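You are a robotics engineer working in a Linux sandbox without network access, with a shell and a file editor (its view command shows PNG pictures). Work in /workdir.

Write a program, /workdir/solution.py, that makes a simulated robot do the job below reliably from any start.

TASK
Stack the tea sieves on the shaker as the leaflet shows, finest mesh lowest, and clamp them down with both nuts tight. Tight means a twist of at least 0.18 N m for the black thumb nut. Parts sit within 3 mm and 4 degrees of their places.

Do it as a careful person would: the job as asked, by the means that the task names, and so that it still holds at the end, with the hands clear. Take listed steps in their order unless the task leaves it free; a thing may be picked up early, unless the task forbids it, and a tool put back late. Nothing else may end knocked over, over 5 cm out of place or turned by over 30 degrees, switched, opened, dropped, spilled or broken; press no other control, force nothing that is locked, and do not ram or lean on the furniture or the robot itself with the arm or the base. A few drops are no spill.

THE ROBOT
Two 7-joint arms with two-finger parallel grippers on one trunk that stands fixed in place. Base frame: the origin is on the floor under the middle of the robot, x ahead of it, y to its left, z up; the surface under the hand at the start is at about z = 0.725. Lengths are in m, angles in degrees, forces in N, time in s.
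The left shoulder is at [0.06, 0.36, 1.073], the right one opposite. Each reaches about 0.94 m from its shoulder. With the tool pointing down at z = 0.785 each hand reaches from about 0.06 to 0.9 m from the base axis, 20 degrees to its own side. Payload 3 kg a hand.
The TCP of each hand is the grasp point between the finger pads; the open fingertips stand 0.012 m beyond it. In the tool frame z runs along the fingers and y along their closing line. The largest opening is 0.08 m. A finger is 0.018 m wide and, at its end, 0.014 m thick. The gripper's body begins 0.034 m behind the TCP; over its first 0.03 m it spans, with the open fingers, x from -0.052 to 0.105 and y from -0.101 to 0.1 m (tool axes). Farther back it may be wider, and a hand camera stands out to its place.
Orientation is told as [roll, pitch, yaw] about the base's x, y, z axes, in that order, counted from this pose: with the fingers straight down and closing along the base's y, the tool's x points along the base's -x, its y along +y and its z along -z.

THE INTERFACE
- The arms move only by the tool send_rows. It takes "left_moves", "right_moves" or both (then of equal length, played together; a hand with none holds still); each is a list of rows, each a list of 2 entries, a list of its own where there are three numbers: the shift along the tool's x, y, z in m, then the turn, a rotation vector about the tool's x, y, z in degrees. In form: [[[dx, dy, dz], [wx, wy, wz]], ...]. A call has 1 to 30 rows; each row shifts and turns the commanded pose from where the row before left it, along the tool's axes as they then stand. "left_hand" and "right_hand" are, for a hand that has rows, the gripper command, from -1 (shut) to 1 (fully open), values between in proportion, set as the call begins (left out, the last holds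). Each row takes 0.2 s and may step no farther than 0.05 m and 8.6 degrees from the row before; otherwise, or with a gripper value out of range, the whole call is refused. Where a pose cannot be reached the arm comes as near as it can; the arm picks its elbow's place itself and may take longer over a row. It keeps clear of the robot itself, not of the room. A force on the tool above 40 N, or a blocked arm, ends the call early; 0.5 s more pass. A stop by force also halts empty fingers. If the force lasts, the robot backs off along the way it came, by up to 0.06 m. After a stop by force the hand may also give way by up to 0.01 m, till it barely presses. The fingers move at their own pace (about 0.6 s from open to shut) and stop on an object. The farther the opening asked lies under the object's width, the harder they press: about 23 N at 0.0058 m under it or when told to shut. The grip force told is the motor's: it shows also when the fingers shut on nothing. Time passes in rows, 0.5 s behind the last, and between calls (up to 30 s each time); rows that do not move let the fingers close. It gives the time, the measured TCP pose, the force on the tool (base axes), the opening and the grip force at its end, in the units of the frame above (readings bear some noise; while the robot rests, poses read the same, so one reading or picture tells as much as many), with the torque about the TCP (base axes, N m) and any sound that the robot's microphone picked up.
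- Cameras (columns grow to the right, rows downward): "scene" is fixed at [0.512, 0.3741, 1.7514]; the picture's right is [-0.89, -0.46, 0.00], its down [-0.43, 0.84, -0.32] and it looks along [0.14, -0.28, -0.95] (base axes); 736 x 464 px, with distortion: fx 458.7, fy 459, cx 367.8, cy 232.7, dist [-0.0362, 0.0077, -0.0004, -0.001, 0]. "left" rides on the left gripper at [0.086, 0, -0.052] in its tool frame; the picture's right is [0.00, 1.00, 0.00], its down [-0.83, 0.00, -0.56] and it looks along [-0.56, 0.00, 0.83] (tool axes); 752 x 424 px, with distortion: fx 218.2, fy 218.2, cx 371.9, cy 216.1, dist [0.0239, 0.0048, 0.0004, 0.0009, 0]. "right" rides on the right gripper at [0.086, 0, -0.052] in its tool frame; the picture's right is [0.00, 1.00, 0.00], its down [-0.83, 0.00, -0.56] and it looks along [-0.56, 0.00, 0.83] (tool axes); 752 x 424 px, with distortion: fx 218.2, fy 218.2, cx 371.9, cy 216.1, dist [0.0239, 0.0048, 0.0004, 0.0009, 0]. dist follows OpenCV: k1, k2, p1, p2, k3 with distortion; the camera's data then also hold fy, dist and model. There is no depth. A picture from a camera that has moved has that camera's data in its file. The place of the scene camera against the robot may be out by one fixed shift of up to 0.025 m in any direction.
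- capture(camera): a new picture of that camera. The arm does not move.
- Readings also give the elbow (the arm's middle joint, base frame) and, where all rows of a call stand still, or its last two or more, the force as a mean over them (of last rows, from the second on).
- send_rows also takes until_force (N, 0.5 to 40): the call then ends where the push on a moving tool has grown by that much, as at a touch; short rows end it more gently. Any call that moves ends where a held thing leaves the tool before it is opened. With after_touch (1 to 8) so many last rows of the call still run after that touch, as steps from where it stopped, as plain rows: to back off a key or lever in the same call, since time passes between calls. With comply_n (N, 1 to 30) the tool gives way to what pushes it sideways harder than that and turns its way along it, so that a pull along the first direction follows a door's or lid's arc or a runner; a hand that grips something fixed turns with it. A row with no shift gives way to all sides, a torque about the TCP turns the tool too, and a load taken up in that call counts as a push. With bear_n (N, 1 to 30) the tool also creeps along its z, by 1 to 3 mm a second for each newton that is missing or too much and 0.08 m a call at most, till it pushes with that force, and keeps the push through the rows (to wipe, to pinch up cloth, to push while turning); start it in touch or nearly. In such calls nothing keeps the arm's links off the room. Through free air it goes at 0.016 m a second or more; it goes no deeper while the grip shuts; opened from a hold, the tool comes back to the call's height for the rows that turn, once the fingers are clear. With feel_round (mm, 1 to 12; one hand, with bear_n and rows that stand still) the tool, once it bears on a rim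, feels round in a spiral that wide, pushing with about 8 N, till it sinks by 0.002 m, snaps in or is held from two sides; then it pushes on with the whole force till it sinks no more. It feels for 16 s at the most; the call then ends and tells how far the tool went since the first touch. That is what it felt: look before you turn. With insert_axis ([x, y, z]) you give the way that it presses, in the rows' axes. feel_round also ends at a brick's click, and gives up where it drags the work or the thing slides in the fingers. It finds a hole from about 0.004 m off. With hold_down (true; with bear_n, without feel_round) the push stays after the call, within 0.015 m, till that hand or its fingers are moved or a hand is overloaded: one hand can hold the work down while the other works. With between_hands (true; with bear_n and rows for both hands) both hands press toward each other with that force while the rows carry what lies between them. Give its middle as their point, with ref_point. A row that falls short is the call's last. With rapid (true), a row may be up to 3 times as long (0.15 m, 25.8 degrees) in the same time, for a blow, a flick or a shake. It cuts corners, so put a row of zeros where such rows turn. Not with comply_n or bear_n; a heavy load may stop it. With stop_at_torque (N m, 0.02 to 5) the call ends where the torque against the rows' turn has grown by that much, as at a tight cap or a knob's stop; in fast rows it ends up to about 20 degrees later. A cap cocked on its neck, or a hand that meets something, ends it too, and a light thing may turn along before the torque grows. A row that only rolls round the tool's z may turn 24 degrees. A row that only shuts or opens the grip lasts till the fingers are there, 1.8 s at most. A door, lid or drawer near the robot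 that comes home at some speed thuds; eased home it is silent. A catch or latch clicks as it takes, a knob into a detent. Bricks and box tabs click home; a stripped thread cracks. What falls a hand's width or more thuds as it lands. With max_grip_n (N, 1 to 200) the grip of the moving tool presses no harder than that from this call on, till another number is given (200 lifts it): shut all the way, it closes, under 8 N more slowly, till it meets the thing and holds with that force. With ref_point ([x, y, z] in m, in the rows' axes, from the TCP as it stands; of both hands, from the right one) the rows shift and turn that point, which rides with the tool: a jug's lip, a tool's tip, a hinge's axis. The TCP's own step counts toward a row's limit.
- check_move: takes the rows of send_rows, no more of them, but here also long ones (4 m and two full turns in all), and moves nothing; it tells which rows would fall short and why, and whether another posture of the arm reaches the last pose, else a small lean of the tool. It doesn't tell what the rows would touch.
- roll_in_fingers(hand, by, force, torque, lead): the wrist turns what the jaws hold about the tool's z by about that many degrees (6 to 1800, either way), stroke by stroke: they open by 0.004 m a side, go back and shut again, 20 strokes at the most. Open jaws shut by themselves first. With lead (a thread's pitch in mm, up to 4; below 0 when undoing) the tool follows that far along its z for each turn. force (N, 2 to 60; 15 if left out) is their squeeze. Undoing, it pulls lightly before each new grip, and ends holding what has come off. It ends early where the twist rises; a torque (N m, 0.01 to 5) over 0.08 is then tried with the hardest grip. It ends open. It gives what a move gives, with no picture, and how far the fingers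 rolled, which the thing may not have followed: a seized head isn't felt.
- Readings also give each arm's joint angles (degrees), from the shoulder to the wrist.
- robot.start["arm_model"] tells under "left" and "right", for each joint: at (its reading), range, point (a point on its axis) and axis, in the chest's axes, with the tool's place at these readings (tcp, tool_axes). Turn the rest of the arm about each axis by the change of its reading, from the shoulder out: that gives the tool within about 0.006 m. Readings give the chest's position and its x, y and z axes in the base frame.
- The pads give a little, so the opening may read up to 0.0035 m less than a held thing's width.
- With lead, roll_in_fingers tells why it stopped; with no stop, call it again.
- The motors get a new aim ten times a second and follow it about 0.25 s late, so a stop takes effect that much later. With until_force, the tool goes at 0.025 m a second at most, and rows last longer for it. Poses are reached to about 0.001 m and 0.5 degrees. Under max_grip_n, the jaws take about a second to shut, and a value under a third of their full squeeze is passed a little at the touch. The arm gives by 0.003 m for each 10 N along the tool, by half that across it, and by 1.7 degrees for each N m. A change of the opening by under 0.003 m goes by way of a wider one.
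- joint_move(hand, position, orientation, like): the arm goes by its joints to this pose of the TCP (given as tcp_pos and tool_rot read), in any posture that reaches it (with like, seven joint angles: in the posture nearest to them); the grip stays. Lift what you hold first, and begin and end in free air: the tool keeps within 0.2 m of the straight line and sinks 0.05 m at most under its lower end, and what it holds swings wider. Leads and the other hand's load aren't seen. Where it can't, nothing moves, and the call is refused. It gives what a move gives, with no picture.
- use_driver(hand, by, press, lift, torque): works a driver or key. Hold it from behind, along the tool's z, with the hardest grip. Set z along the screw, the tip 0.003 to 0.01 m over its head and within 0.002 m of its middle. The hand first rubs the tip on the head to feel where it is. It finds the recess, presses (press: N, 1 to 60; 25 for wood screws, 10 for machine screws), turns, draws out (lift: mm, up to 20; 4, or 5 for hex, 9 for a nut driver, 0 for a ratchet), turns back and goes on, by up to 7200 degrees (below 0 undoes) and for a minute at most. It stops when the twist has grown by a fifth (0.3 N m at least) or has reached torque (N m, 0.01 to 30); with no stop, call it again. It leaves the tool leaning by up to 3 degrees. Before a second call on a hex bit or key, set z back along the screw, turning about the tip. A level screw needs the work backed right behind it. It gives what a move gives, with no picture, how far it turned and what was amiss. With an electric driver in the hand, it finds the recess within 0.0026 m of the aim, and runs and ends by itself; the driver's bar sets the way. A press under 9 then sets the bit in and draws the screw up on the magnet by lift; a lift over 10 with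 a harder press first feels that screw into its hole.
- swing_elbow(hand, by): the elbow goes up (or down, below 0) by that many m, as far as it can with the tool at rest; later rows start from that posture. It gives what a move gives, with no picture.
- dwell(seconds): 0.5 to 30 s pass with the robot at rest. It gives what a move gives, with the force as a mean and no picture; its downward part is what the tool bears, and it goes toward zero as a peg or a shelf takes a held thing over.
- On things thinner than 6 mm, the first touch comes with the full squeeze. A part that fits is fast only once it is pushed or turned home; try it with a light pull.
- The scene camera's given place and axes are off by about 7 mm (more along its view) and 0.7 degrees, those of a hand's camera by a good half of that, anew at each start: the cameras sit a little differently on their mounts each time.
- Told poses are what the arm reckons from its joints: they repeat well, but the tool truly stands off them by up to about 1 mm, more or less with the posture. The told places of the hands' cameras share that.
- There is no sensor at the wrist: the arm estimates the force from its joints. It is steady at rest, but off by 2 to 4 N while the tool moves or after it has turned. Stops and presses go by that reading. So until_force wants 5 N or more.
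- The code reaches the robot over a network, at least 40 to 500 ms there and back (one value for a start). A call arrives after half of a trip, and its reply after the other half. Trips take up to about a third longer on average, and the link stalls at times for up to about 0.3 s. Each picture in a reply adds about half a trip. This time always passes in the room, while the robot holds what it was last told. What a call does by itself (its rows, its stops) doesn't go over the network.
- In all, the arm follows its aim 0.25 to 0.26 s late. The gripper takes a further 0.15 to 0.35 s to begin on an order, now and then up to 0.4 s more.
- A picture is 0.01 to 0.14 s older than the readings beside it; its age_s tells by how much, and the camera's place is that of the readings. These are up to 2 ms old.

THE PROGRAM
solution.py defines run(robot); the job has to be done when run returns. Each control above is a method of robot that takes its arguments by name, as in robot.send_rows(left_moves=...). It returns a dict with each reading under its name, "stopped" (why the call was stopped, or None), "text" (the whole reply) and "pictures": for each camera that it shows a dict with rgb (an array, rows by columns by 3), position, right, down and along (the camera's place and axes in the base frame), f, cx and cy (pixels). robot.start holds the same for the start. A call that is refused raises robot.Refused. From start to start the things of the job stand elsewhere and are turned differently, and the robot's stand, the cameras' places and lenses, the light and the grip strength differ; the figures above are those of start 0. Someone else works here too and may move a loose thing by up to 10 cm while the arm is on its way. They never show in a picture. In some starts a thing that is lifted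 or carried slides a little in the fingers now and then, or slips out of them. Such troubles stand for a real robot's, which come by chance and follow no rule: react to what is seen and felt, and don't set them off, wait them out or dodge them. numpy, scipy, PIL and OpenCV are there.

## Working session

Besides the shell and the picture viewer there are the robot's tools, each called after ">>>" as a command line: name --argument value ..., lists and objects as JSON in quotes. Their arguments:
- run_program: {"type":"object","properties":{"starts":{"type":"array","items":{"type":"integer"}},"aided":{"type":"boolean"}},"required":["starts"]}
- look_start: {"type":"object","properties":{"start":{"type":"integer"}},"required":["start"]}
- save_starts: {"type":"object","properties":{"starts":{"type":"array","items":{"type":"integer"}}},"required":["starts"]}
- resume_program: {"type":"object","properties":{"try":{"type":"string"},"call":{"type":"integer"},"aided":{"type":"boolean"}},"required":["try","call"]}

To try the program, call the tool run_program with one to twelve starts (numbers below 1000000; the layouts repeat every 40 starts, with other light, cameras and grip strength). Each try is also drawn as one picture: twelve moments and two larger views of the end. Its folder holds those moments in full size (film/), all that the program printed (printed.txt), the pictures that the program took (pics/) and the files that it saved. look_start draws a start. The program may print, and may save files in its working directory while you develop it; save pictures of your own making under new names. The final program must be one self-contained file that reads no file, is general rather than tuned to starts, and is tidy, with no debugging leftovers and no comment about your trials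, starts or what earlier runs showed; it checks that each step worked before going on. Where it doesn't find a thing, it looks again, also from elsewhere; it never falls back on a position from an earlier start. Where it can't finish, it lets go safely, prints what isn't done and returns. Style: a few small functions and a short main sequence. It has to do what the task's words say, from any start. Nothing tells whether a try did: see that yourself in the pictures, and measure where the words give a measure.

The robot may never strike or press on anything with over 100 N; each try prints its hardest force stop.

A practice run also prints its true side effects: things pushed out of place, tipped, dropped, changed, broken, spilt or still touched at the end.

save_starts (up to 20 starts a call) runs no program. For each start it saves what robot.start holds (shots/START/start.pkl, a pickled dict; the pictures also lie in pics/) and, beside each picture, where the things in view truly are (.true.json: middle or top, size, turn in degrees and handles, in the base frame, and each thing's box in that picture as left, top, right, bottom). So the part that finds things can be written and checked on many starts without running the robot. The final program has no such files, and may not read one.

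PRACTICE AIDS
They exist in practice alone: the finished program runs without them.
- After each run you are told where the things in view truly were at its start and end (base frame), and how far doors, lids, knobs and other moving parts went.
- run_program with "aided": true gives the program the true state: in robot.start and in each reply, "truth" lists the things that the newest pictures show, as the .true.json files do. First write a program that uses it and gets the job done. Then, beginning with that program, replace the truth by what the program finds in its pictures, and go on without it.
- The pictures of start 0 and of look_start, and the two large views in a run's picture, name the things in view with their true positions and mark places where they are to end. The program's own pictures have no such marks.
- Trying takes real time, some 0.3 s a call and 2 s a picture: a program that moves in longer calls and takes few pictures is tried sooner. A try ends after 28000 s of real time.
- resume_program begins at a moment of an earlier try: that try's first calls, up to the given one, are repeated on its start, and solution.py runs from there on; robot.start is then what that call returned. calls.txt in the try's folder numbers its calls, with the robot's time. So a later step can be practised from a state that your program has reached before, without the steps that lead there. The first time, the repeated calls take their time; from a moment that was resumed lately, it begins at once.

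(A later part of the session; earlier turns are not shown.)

View /workdir/start0/pics/000_scene.png

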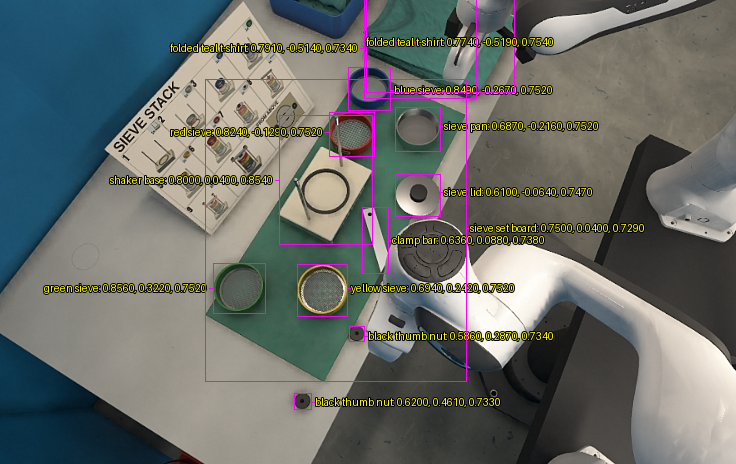

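View /workdir/start0/pics/000_left.png

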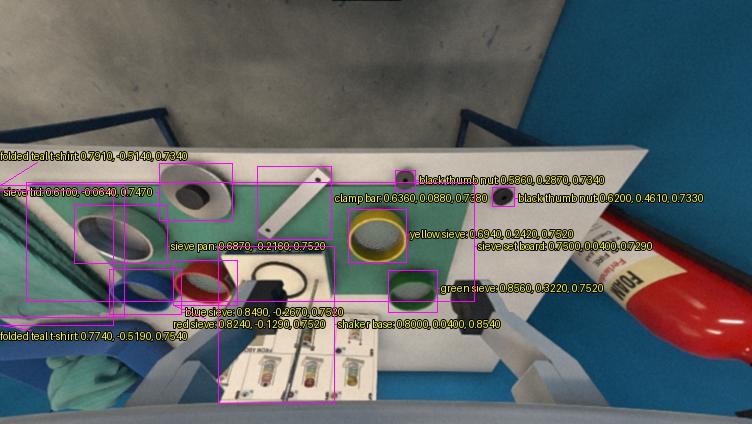

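```bash
cd /workdir; for r in 008 014 015 016 017; do echo == $r; cat runs/${r}_start6/solution.py; done; tail -30 runs/016_start6/printed.txt | cut -c1-220
```

```text
== 008
import sys; sys.path.insert(0,'/workdir')
from base import *
Z=[[0,0,0],[0,0,0]]
def run(robot):
    L=Arm(robot,'left'); Rr=Arm(robot,'right')
    T={}
    def see(cam='scene'):
        for t in robot.capture(camera=cam)['truth']: T[t['name']]=t
    for t in robot.start['truth']: T[t['name']]=t
    sh=np.array([0.6,0.04,0])
    L.go([0.4,0.45,1.05]); Rr.go([0.4,-0.4,1.05])
    top=0.774
    k=0
    def snap(A):
        nonlocal k
        A.send([Z]); A.snap('e%02d'%k); k+=1
    for name,A,s in (('sieve pan',Rr,-1),('blue sieve',Rr,-1),('green sieve',L,1),('yellow sieve',L,1),('red sieve',Rr,-1)):
        c=np.array(T[name]['centre']); R=rpy(0,0,-90*s)
        g=np.array([c[0]-0.051,c[1],0.771-0.009])
        A.go([A.p[0],A.p[1],max(A.p[2],0.88)],R)
        A.go(g+[0,0,0.08],R,hand=-0.25); snap(A)
        A.go(g,R,step=0.02); A.grip(0); print(name,'grip',A.opening,A.rep[A.side+'_gripper_force'],A.f,A.p-g)
        A.go(g+[0,0,0.06],R,step=0.02); snap(A); print(A.f,[t for t in robot.capture(camera=A.side)['truth'] if t['name']==name])
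        z=top+0.029+0.012
        A.go([sh[0]-0.17,g[1],max(z,0.83)],R); A.go([sh[0]-0.17,sh[1],max(z,0.83)],R); A.go([sh[0]-0.051,sh[1],max(z,0.83)],R,step=0.03)
        A.go([sh[0]-0.051,sh[1],z-0.008],R,step=0.02); snap(A)
        A.go([sh[0]-0.051,sh[1],z-0.024],R,step=0.003,until_force=6); print('down',A.p,A.f,A.rep['text'][:200])
        snap(A)
        A.grip(0.02); A.go(A.p+[0,0,0.04],R,step=0.02); see(A.side); print(T[name]); top=T[name]['foot_top_z'][1]
        A.go([sh[0]-0.17,sh[1],A.p[2]],R); A.go([sh[0]-0.17,sh[1]+s*0.3,max(A.p[2],0.9)],R)
    name='sieve lid'; A=Rr; c=np.array(T[name]['centre']); R=rpy(0,0,90); g=np.array([c[0],c[1],0.757])
    A.go(g+[0,0,0.08],R,hand=0.6); snap(A); A.go(g,R,step=0.02); A.grip(0); print(name,'grip',A.opening,A.rep[A.side+'_gripper_force'],A.f,A.p-g)
    A.go([g[0]-0.03,g[1],1.02],R); snap(A); A.go([sh[0],sh[1],1.02],R); A.go([sh[0],sh[1],top+0.024+0.004],R,step=0.02); snap(A)
    A.go([sh[0],sh[1],top+0.024-0.012],R,step=0.003,until_force=6); print('down',A.p,A.f)
    A.grip(0.06); A.go(A.p+[0,0,0.06],R,step=0.02); see(A.side); print(T[name])
    see()
== 014
import sys; sys.path.insert(0,'/workdir')
from main import *
import time
np.set_printoptions(precision=4,suppress=True,linewidth=200)
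def run(robot):
    if 'left_tcp_pos' not in robot.start: robot.start=robot.dwell(seconds=0.5)
    A=Arm(robot,'left'); t0=time.time()
    def tr(name): return [(t['centre'],t['yaw'],t['tilt'],t['foot_top_z']) for t in robot.capture(camera=A.side)['truth'] if t['name'] in name]
    N=('black thumb nut','clamp bar')
    def st(s): print(s,'t %.1f real %.0f'%(A.reply['t'],time.time()-t0),A.reply['stopped'],A.pose[:3,3],A.read('tool_rot'),A.opening,A.read('ft_force'),A.read('ft_torque'),A.read('joint angles'),A.read('elbow')-A.posture(A.pose)[0],A.posture(A.pose)[2].round())
    def T(p,yaw,lean=0): return pose(p)@spun(yaw)@spun(lean,(0,1,0))@DOWN
    def go(g,**k): A.play(A.line(A.pose,g,roll=A.read('joint angles')[6]),**k)
    st('0'); go(moved(A.pose,(0,0,.05))); go(T((.672,.212,1.03),-90,-20),opening=.05); st('over')
    A.take(robot.swing_elbow(hand='left',by=.3)); st('swung'); print(A.reply['text'][:300])
    g=np.array([.672,.212,.749]); go(T(g+[0,0,.03],-90,-20)); st('low'); A.slide(T(g,-90,-20)); A.grip(0); st('nut2')
    go(T((.672,.212,1.02),-90,-20)); print(tr(N)); go(T((.6,-.036,1.02),-135,-20)); st('above')
    for i in range(3): A.slide(T((.6,-.036,.996),-135,-20),step=.01); st('hover')
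    print(tr(N))
    A.slide(T((.6,-.036,.975),-135,-20),step=.002,until_force=5); st('touch'); print(tr(N))
    for i in range(2): A.grip(0); st('zero')
    A.grip(.048); st('open'); print(tr(N))
    go(T((.6,-.036,1.02),-135,-20)); go(T((.6,-.036,1.02),70,0)); st('x'); print(tr(N))
== 015
import sys; sys.path.insert(0,'/workdir')
from main import *
import time
np.set_printoptions(precision=4,suppress=True,linewidth=200)
def run(robot):
    if 'left_tcp_pos' not in robot.start: robot.start=robot.dwell(seconds=0.5)
    A=Arm(robot,'left'); t0=time.time()
    def tr(name): return [(t['centre'],t['yaw'],t['tilt']) for t in robot.capture(camera=A.side)['truth'] if t['name'] in name]
    N=('black thumb nut','clamp bar')
    def st(s): print(s,'t %.1f real %.0f'%(A.reply['t'],time.time()-t0),A.reply['stopped'],A.pose[:3,3],A.read('tool_rot'),A.opening,A.read('gripper_force'),A.read('ft_force'),A.read('ft_torque'),A.read('joint angles')[6])
    def T(p,yaw,lean=0): return pose(p)@spun(yaw)@spun(lean,(0,1,0))@DOWN
    def turn(a,b,z0,z1,step,**k):
        n=int(abs(a-b)/step)+1; s=np.arange(0,n+1)/n
        A.play(T(np.c_[.6+0*s,-.036+0*s,z0+(z1-z0)*s],a+(b-a)*s),**k)
    z=.982
    A.slide(T((.6,-.036,z),70)); st('down')
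    for i in range(6):
        z1=z-.00125*280/360
        turn(70,-210,z,z1,[8,14,23][i%3],opening=0,stop_at_torque=.5); st('in'); z=z1
        if A.reply['stopped']: break
        A.grip(.044); st('opened'); print(tr(N))
        turn(-210,70,z,z,23); st('back')
== 016
import sys; sys.path.insert(0,'/workdir')
from main import *
import time
np.set_printoptions(precision=4,suppress=True,linewidth=200)
def run(robot):
    if 'left_tcp_pos' not in robot.start: robot.start=robot.dwell(seconds=0.5)
    A=Arm(robot,'left'); t0=time.time()
    def tr(name): return [(t['centre'][2],t['yaw'],t['tilt']) for t in robot.capture(camera=A.side)['truth'] if t['name'] in name]
    N=('black thumb nut','clamp bar','sieve lid','shaker base')
    def st(s): print(s,'t %.1f real %.0f'%(A.reply['t'],time.time()-t0),A.reply['stopped'],A.pose[:3,3],A.read('tool_rot'),A.opening,A.read('gripper_force'),A.read('ft_force'),A.read('ft_torque'),A.read('joint angles')[6],[ (k,v) for k,v in A.reply.items() if 'sound' in k or 'mic' in k])
    def T(p,yaw,lean=0): return pose(p)@spun(yaw)@spun(lean,(0,1,0))@DOWN
    def turn(a,b,z0,z1,step,**k):
        n=int(abs(a-b)/step)+1; s=np.arange(0,n+1)/n
        A.play(T(np.c_[.6+0*s,-.036+0*s,z0+(z1-z0)*s],a+(b-a)*s),**k)
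    def tq(n=5):
        o=[]
        for i in range(n): A.rest(); o.append(A.read('ft_torque')[2])
        return np.array(o),np.mean(o).round(2)
    z=.9762
    turn(70,-210,z,z-.001,14,opening=0,stop_at_torque=.5); st('in'); z-=.001
    print(tq(8)); print(A.reply['text']); A.grip(.044); print(tq(8)); turn(-210,70,z,z,23); A.slide(T((.6,-.036,z),70)); A.grip(0); print(tr(N))
    for y in range(70,-200,-20):
        turn(y,y-20,z,z,5); st(str(y-20)); print('   ',tq(3),tr(N))
== 017
import sys; sys.path.insert(0,'/workdir')
from main import *
import time
np.set_printoptions(precision=4,suppress=True,linewidth=200)
def run(robot):
    if 'left_tcp_pos' not in robot.start: robot.start=robot.dwell(seconds=0.5)
    A=Arm(robot,'left'); t0=time.time()
    def tr(name): return [(t['centre'][2],t['yaw'],t['tilt']) for t in robot.capture(camera=A.side)['truth'] if t['name'] in name]
    N=('black thumb nut','clamp bar','sieve lid','shaker base')
    def st(s): print(s,'t %.1f real %.0f'%(A.reply['t'],time.time()-t0),A.reply['stopped'],A.pose[:3,3],A.read('tool_rot'),A.opening,A.read('gripper_force'),A.read('ft_force'),A.read('ft_torque'),A.read('joint angles')[6],[ (k,v) for k,v in A.reply.items() if 'sound' in k or 'mic' in k])
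    def T(p,yaw,lean=0): return pose(p)@spun(yaw)@spun(lean,(0,1,0))@DOWN
    def turn(a,b,z0,z1,step,**k):
        n=int(abs(a-b)/step)+1; s=np.arange(0,n+1)/n
        A.play(T(np.c_[.6+0*s,-.036+0*s,z0+(z1-z0)*s],a+(b-a)*s),**k)
    def tq(n=5):
        o=[]
        for i in range(n): A.rest(); o.append(A.read('ft_torque')[2])
        return np.array(o),np.mean(o).round(2)
    z=.975
    A.grip(.044); print(tq(2)); turn(-210,70,z,z,23); A.slide(T((.6,-.036,z),70)); A.grip(0); print(tr(N)); st('0')
    for y in range(70,-200,-20):
        turn(y,y-20,z,z,7); st(str(y-20)); print('   ',tr(N),[l for l in A.reply['text'].split('\n') if not l.startswith(('left_','right_','chest','t:'))])
(array([-0.27, -0.27, -0.24, -0.18, -0.13, -0.1 , -0.1 , -0.09]), np.float64(-0.17))
[(0.933, -89.0, 0), (0.953, -90.0, 0), (0.967, 12.0, 0), (0.854, -90.0, 0)]
50 t 471.9 real 87 None [ 0.6    -0.0358  0.9751] [-0.1 -0.2 50.1] 0.0312 27.6 [-1.2 -0.6 -0.3] [ 0.24 -0.12 -0.06] 86.6 []
    (array([-0.07, -0.09, -0.06]), np.float64(-0.07)) [(0.933, -89.0, 0), (0.953, -90.0, 0), (0.966, -149.0, 0), (0.967, -7.0, 0), (0.854, -90.0, 0)]
30 t 476.9 real 109 None [ 0.6    -0.0358  0.975 ] [-0.1 -0.2 29.6] 0.0312 28.6 [-4.   2.4  1.3] [ 0.18 -0.31  0.03] 67.1 []
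    (array([0.04, 0.04, 0.05]), np.float64(0.04)) [(0.933, -89.0, 0), (0.953, -90.0, 0), (0.966, -149.0, 0), (0.966, -27.0, 0), (0.854, -90.0, 0)]
10 t 482.0 real 131 None [ 0.6    -0.0358  0.975 ] [-0.1  0.3 10.4] 0.0312 28.4 [-5.6  2.7  0.8] [ 0.16 -0.26 -0.13] 48.5 []
    (array([-0.09, -0.08, -0.08]), np.float64(-0.08)) [(0.933, -89.0, 0), (0.953, -90.0, 0), (0.966, -149.0, 0), (0.966, -47.0, 0), (0.854, -90.0, 0)]
-10 t 487.0 real 153 None [ 0.6    -0.0358  0.9749] [ -0.1   0.1 -10.3] 0.0312 27.9 [-3.6  3.4  1.4] [ 0.14  0.05 -0.11] 28.9 []
    (array([-0.13, -0.11, -0.14]), np.float64(-0.13)) [(0.933, -89.0, 0), (0.953, -90.0, 0), (0.966, -149.0, 0), (0.966, -67.0, 0), (0.854, -90.0, 0)]
-30 t 492.1 real 174 None [ 0.6    -0.0358  0.9749] [  0.1  -0.2 -29.8] 0.0312 28.3 [-1.8  4.6  0.3] [ 0.15 -0.12 -0.19] 10.6 []
    (array([-0.18, -0.2 , -0.19]), np.float64(-0.19)) [(0.933, -89.0, 0), (0.953, -90.0, 0), (0.966, -149.0, 0), (0.966, -87.0, 0), (0.854, -90.0, 0)]
-50 t 497.1 real 197 None [ 0.6001 -0.0358  0.9748] [  0.3   0.  -50. ] 0.0312 28.2 [-3.3  2.5 -0.2] [ 0.47 -0.28 -0.07] -8.4 []
    (array([-0.05, -0.05, -0.04]), np.float64(-0.05)) [(0.933, -89.0, 0), (0.953, -90.0, 0), (0.966, -149.0, 0), (0.966, -107.0, 0), (0.854, -90.0, 0)]
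-70 t 502.2 real 219 None [ 0.6001 -0.0359  0.9748] [ -0.1   0.1 -70. ] 0.0312 28.1 [-3.6  4.4 -0.9] [ 0.33 -0.58 -0.09] -27.7 []
    (array([-0.12, -0.16, -0.21]), np.float64(-0.16)) [(0.933, -89.0, 0), (0.953, -90.0, 0), (0.966, -128.0, 0), (0.854, -90.0, 0)]
-90 t 507.2 real 242 None [ 0.6001 -0.036   0.9748] [ -0.3   0.  -89.8] 0.0312 27.6 [-1.9  4.4 -3.6] [ 0.25 -0.35 -0.03] -46.5 []
    (array([-0.05, -0.04, -0.06]), np.float64(-0.05)) [(0.933, -89.0, 0), (0.953, -90.0, 0), (0.966, -148.0, 0), (0.854, -90.0, 0)]
-110 t 512.4 real 266 None [ 0.6001 -0.0361  0.9748] [  -0.1   -0.2 -110. ] 0.0312 27.9 [-2.   4.9 -2.1] [ 0.28 -0.41 -0.12] -65.6 []
    (array([-0.07, -0.06, -0.09]), np.float64(-0.07)) [(0.933, -89.0, 0), (0.953, -90.0, 0), (0.966, -168.0, 0), (0.854, -90.0, 0)]
-130 t 517.4 real 290 None [ 0.5999 -0.0362  0.9744] [   0.1   -0.1 -129.7] 0.0312 27.9 [-0.8  3.2 -3.6] [ 0.3  -0.16 -0.12] -84.1 []
    (array([-0.13, -0.13, -0.16]), np.float64(-0.14)) [(0.933, -89.0, 0), (0.953, -90.0, 0), (0.966, 172.0, 0), (0.854, -90.0, 0)]
-150 t 522.5 real 313 None [ 0.5998 -0.0362  0.9744] [   0.    -0.1 -149.9] 0.0312 28.2 [-5.3  1.2 -7.4] [ 0.37 -0.35 -0.23] -103.1 []
    (array([-0.22, -0.22, -0.21]), np.float64(-0.22)) [(0.933, -89.0, 0), (0.953, -90.0, 0), (0.966, -149.0, 0), (0.966, 152.0, 0), (0.854, -90.0, 0)]
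-170 t 527.5 real 333 None [ 0.5998 -0.0362  0.9743] [  -0.1   -0.2 -170.3] 0.0312 27.6 [ -6.6   0.7 -11.1] [ 0.33 -0.34 -0.15] -122.2 []
    (array([-0.21, -0.15, -0.13]), np.float64(-0.16)) [(0.933, -89.0, 0), (0.953, -90.0, 0), (0.966, -149.0, 0), (0.966, 132.0, 0), (0.854, -90.0, 0)]
-190 t 532.6 real 356 None [ 0.6001 -0.0358  0.976 ] [ -0.2   0.1 170.3] 0.0312 27.4 [ -6.7   0.2 -10.9] [ 0.24 -0.21 -0.16] -140.3 []
    (array([-0.19, -0.22, -0.23]), np.float64(-0.21)) [(0.933, -89.0, 0), (0.953, -90.0, 0), (0.966, -149.0, 0), (0.966, 115.0, 0), (0.854, -90.0, 0)]
-210 t 537.6 real 377 None [ 0.6002 -0.0359  0.9763] [  0.    0.2 150.2] 0.0312 28.1 [-6.2  3.  -5.3] [ 0.19 -0.45 -0.19] -159.1 []
    (array([-0.26, -0.22, -0.3 ]), np.float64(-0.26)) [(0.933, -89.0, 0), (0.953, -90.0, 0), (0.966, -149.0, 0), (0.966, 95.0, 0), (0.854, -90.0, 0)]
```

```bash
cd /workdir; cat runs/017_start6/printed.txt | cut -c1-200 | head -70; cat shots/6/pics/000_left.json; head -c 900 shots/6/pics/000_left.true.json
```

```text
(array([-0.31, -0.28]), np.float64(-0.3))
[(0.933, -89.0, 0), (0.953, -90.0, 0), (0.966, -149.0, 0), (0.966, 95.0, 0), (0.854, -90.0, 0)]
0 t 550.3 real 16 None [ 0.6003 -0.0361  0.9759] [ 0.3 -0.1 69.8] 0.031 27.9 [ 0.4 -1.4  1.8] [ 0.15 -0.11 -0.16] 105.4 []
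50 t 551.7 real 21 None [ 0.6006 -0.0354  0.9754] [-0.1  0.  50.3] 0.03 25.8 [ 1.  -0.8  1.3] [ 0.26 -0.16  0.15] 86.8 []
    [(0.933, -89.0, 0), (0.953, -90.0, 0), (0.966, -149.0, 0), (0.966, 86.0, 0), (0.854, -90.0, 0)] ["left joints allow a turn about the tool's z of: [320.0, -40.0]"]
30 t 553.2 real 29 None [ 0.6006 -0.0357  0.9754] [-0.2 -0.1 30.3] 0.03 24.9 [4.3 0.1 2. ] [ 0.25 -0.03  0.16] 67.7 []
    [(0.933, -89.0, 0), (0.953, -90.0, 0), (0.966, -149.0, 0), (0.966, 66.0, 0), (0.854, -90.0, 0)] ["left joints allow a turn about the tool's z of: [300.0, -60.0]"]
10 t 554.8 real 36 None [ 0.6004 -0.0359  0.9752] [ 0.  -0.2  9.7] 0.03 25.3 [2.8 0.3 3.9] [ 0.15 -0.21  0.06] 48.2 []
    [(0.933, -89.0, 0), (0.953, -90.0, 0), (0.966, -149.0, 0), (0.966, 47.0, 0), (0.854, -90.0, 0)] ["left joints allow a turn about the tool's z of: [280.0, -80.0]"]
-10 t 556.3 real 42 None [ 0.6003 -0.0361  0.9752] [ 0.  -0.2 -9.4] 0.03 25.6 [ 0.4 -0.5  5.8] [ 0.51 -0.21  0.41] 30.0 []
    [(0.933, -89.0, 0), (0.953, -90.0, 0), (0.966, -149.0, 0), (0.965, 29.0, 0), (0.854, -90.0, 0)] ["left joints allow a turn about the tool's z of: [260.0, -100.0]"]
-30 t 557.8 real 48 None [ 0.5984 -0.0354  0.9742] [  0.1   0.7 -30.6] 0.0312 28.2 [-3.2  2.1  4.4] [ 0.36 -0.34 -0.06] 9.8 []
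    [(0.933, -89.0, 0), (0.953, -90.0, 0), (0.966, -149.0, 0), (0.965, 28.0, 0), (0.854, -90.0, 0)] ["left joints allow a turn about the tool's z of: [240.0, -120.0]"]
-50 t 559.2 real 54 None [ 0.6007 -0.0369  0.9742] [  0.   -0.1 -49.7] 0.0302 26.0 [-0.3  1.1  2.2] [ 0.28 -0.1   0.28] -8.2 []
    [(0.933, -89.0, 0), (0.953, -90.0, 0), (0.966, -149.0, 0), (0.965, 26.0, 0), (0.854, -90.0, 0)] ["left joints allow a turn about the tool's z of: [220.0, -140.0]"]
-70 t 560.7 real 60 None [ 0.5995 -0.0355  0.9743] [  0.1   0.  -70.3] 0.0312 27.8 [-0.7  2.6  0.9] [ 0.37  0.01 -0.13] -27.9 []
    [(0.933, -89.0, 0), (0.953, -90.0, 0), (0.966, -149.0, 0), (0.965, 25.0, 0), (0.854, -90.0, 0)] ["left joints allow a turn about the tool's z of: [200.0, -160.0]"]
-90 t 562.2 real 66 None [ 0.5998 -0.0358  0.9745] [  0.1  -0.1 -89.6] 0.0302 26.7 [-3.8  2.5  2.6] [ 0.55 -0.22  0.37] -46.1 []
    [(0.933, -89.0, 0), (0.953, -90.0, 0), (0.966, -149.0, 0), (0.965, 23.0, 0), (0.854, -90.0, 0)] ["left joints allow a turn about the tool's z of: [180.0, -180.0]"]
-110 t 563.6 real 72 None [ 0.5994 -0.0376  0.975 ] [   0.    -0.2 -110.9] 0.031 27.9 [-3.4  0.8  0.7] [ 0.56 -0.22 -0.09] -66.2 []
    [(0.933, -89.0, 0), (0.953, -90.0, 0), (0.966, -149.0, 0), (0.965, 22.0, 0), (0.854, -90.0, 0)] ["left joints allow a turn about the tool's z of: [160.0, -200.0]"]
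-130 t 565.1 real 78 None [ 0.6009 -0.0351  0.9755] [   0.     0.  -129.4] 0.0306 27.2 [-2.2 -1.1  2.2] [ 0.36 -0.34 -0.01] -83.8 []
    [(0.933, -89.0, 0), (0.953, -90.0, 0), (0.966, -149.0, 0), (0.965, 22.0, 0), (0.854, -90.0, 0)] ["left joints allow a turn about the tool's z of: [140.0, -220.0]"]
-150 t 566.5 real 84 None [ 0.5989 -0.0366  0.9758] [  -0.1    0.2 -150.5] 0.0308 27.7 [-5.4  2.   2.7] [ 0.3  -0.37 -0.3 ] -103.4 []
    [(0.933, -89.0, 0), (0.953, -90.0, 0), (0.966, -149.0, 0), (0.965, 22.0, 0), (0.854, -90.0, 0)] ["left joints allow a turn about the tool's z of: [120.0, -240.0]"]
-170 t 568.0 real 90 None [ 0.6004 -0.036   0.9757] [  -0.1   -0.2 -169.6] 0.031 28.0 [-4.5  0.5  4.6] [ 0.34 -0.15 -0.06] -121.6 []
    [(0.933, -89.0, 0), (0.953, -90.0, 0), (0.966, -149.0, 0), (0.965, 21.0, 0), (0.854, -90.0, 0)] ["left joints allow a turn about the tool's z of: [100.0, -260.0]"]
-190 t 569.5 real 95 None [ 0.5999 -0.0361  0.9747] [  0.1   0.  169.3] 0.0304 26.8 [-5.3  1.   4.6] [ 0.46 -0.43 -0.19] -141.2 []
    [(0.933, -89.0, 0), (0.953, -90.0, 0), (0.966, -149.0, 0), (0.965, 21.0, 0), (0.854, -90.0, 0)] ["left joints allow a turn about the tool's z of: [80.0, -280.0]"]
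-210 t 570.9 real 102 None [ 0.5997 -0.0361  0.9745] [ -0.1   0.  150.9] 0.0304 26.6 [-5.3  1.5  2.8] [ 0.42 -0.45  0.02] -158.3 []
    [(0.933, -89.0, 0), (0.953, -90.0, 0), (0.966, -149.0, 0), (0.965, 11.0, 0), (0.854, -90.0, 0)] ["left joints allow a turn about the tool's z of: [60.0, -300.0]"]
{"position": [0.4222, 0.2499, 1.087], "right": [0.0006, 1.0, -0.0001], "down": [0.8279, -0.0004, 0.561], "along": [0.561, -0.0004, -0.8279], "f": 218.2, "cx": 371.9, "cy": 216.1, "fy": 218.2, "dist": [0.0239, 0.0048, 0.0004, 0.0009, 0], "model": "radial", "age_s": 0.033}{"time_s": 0.0, "things": [{"name": "sieve pan", "centre": [0.475, -0.27, 0.752], "size": [0.106, 0.106, 0.038], "yaw": -90.0, "tilt": 0, "foot_top_z": [0.733, 0.771], "box": [-55, 51, 48, 150]}, {"name": "blue sieve", "centre": [0.62, -0.27, 0.752], "size": [0.106, 0.106, 0.038], "yaw": -90.0, "tilt": 0, "foot_top_z": [0.733, 0.771], "box": [4, 167, 116, 231]}, {"name": "green sieve", "centre": [0.64, 0.361, 0.752], "size": [0.106, 0.106, 0.038], "yaw": -63.0, "tilt": 0, "foot_top_z": [0.733, 0.771], "box": [401, 182, 463, 239]}, {"name": "yellow sieve", "centre": [0.444, 0.383, 0.752], "size": [0.106, 0.106, 0.038], "yaw": -122.0, "tilt": 0, "foot_top_z": [0.733, 0.771], "box": [427, 34, 521, 134]}, {"name": "red sieve", "centre": [0.62, -0.14, 0.752], "size": [0.106, 0.106, 0.038], "yaw": -90.0, "tilt": 0, "foot_top_z": [0.733, 0.771], "box": [100, 169, 190, 231]}, {"name": "sieve lid
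```

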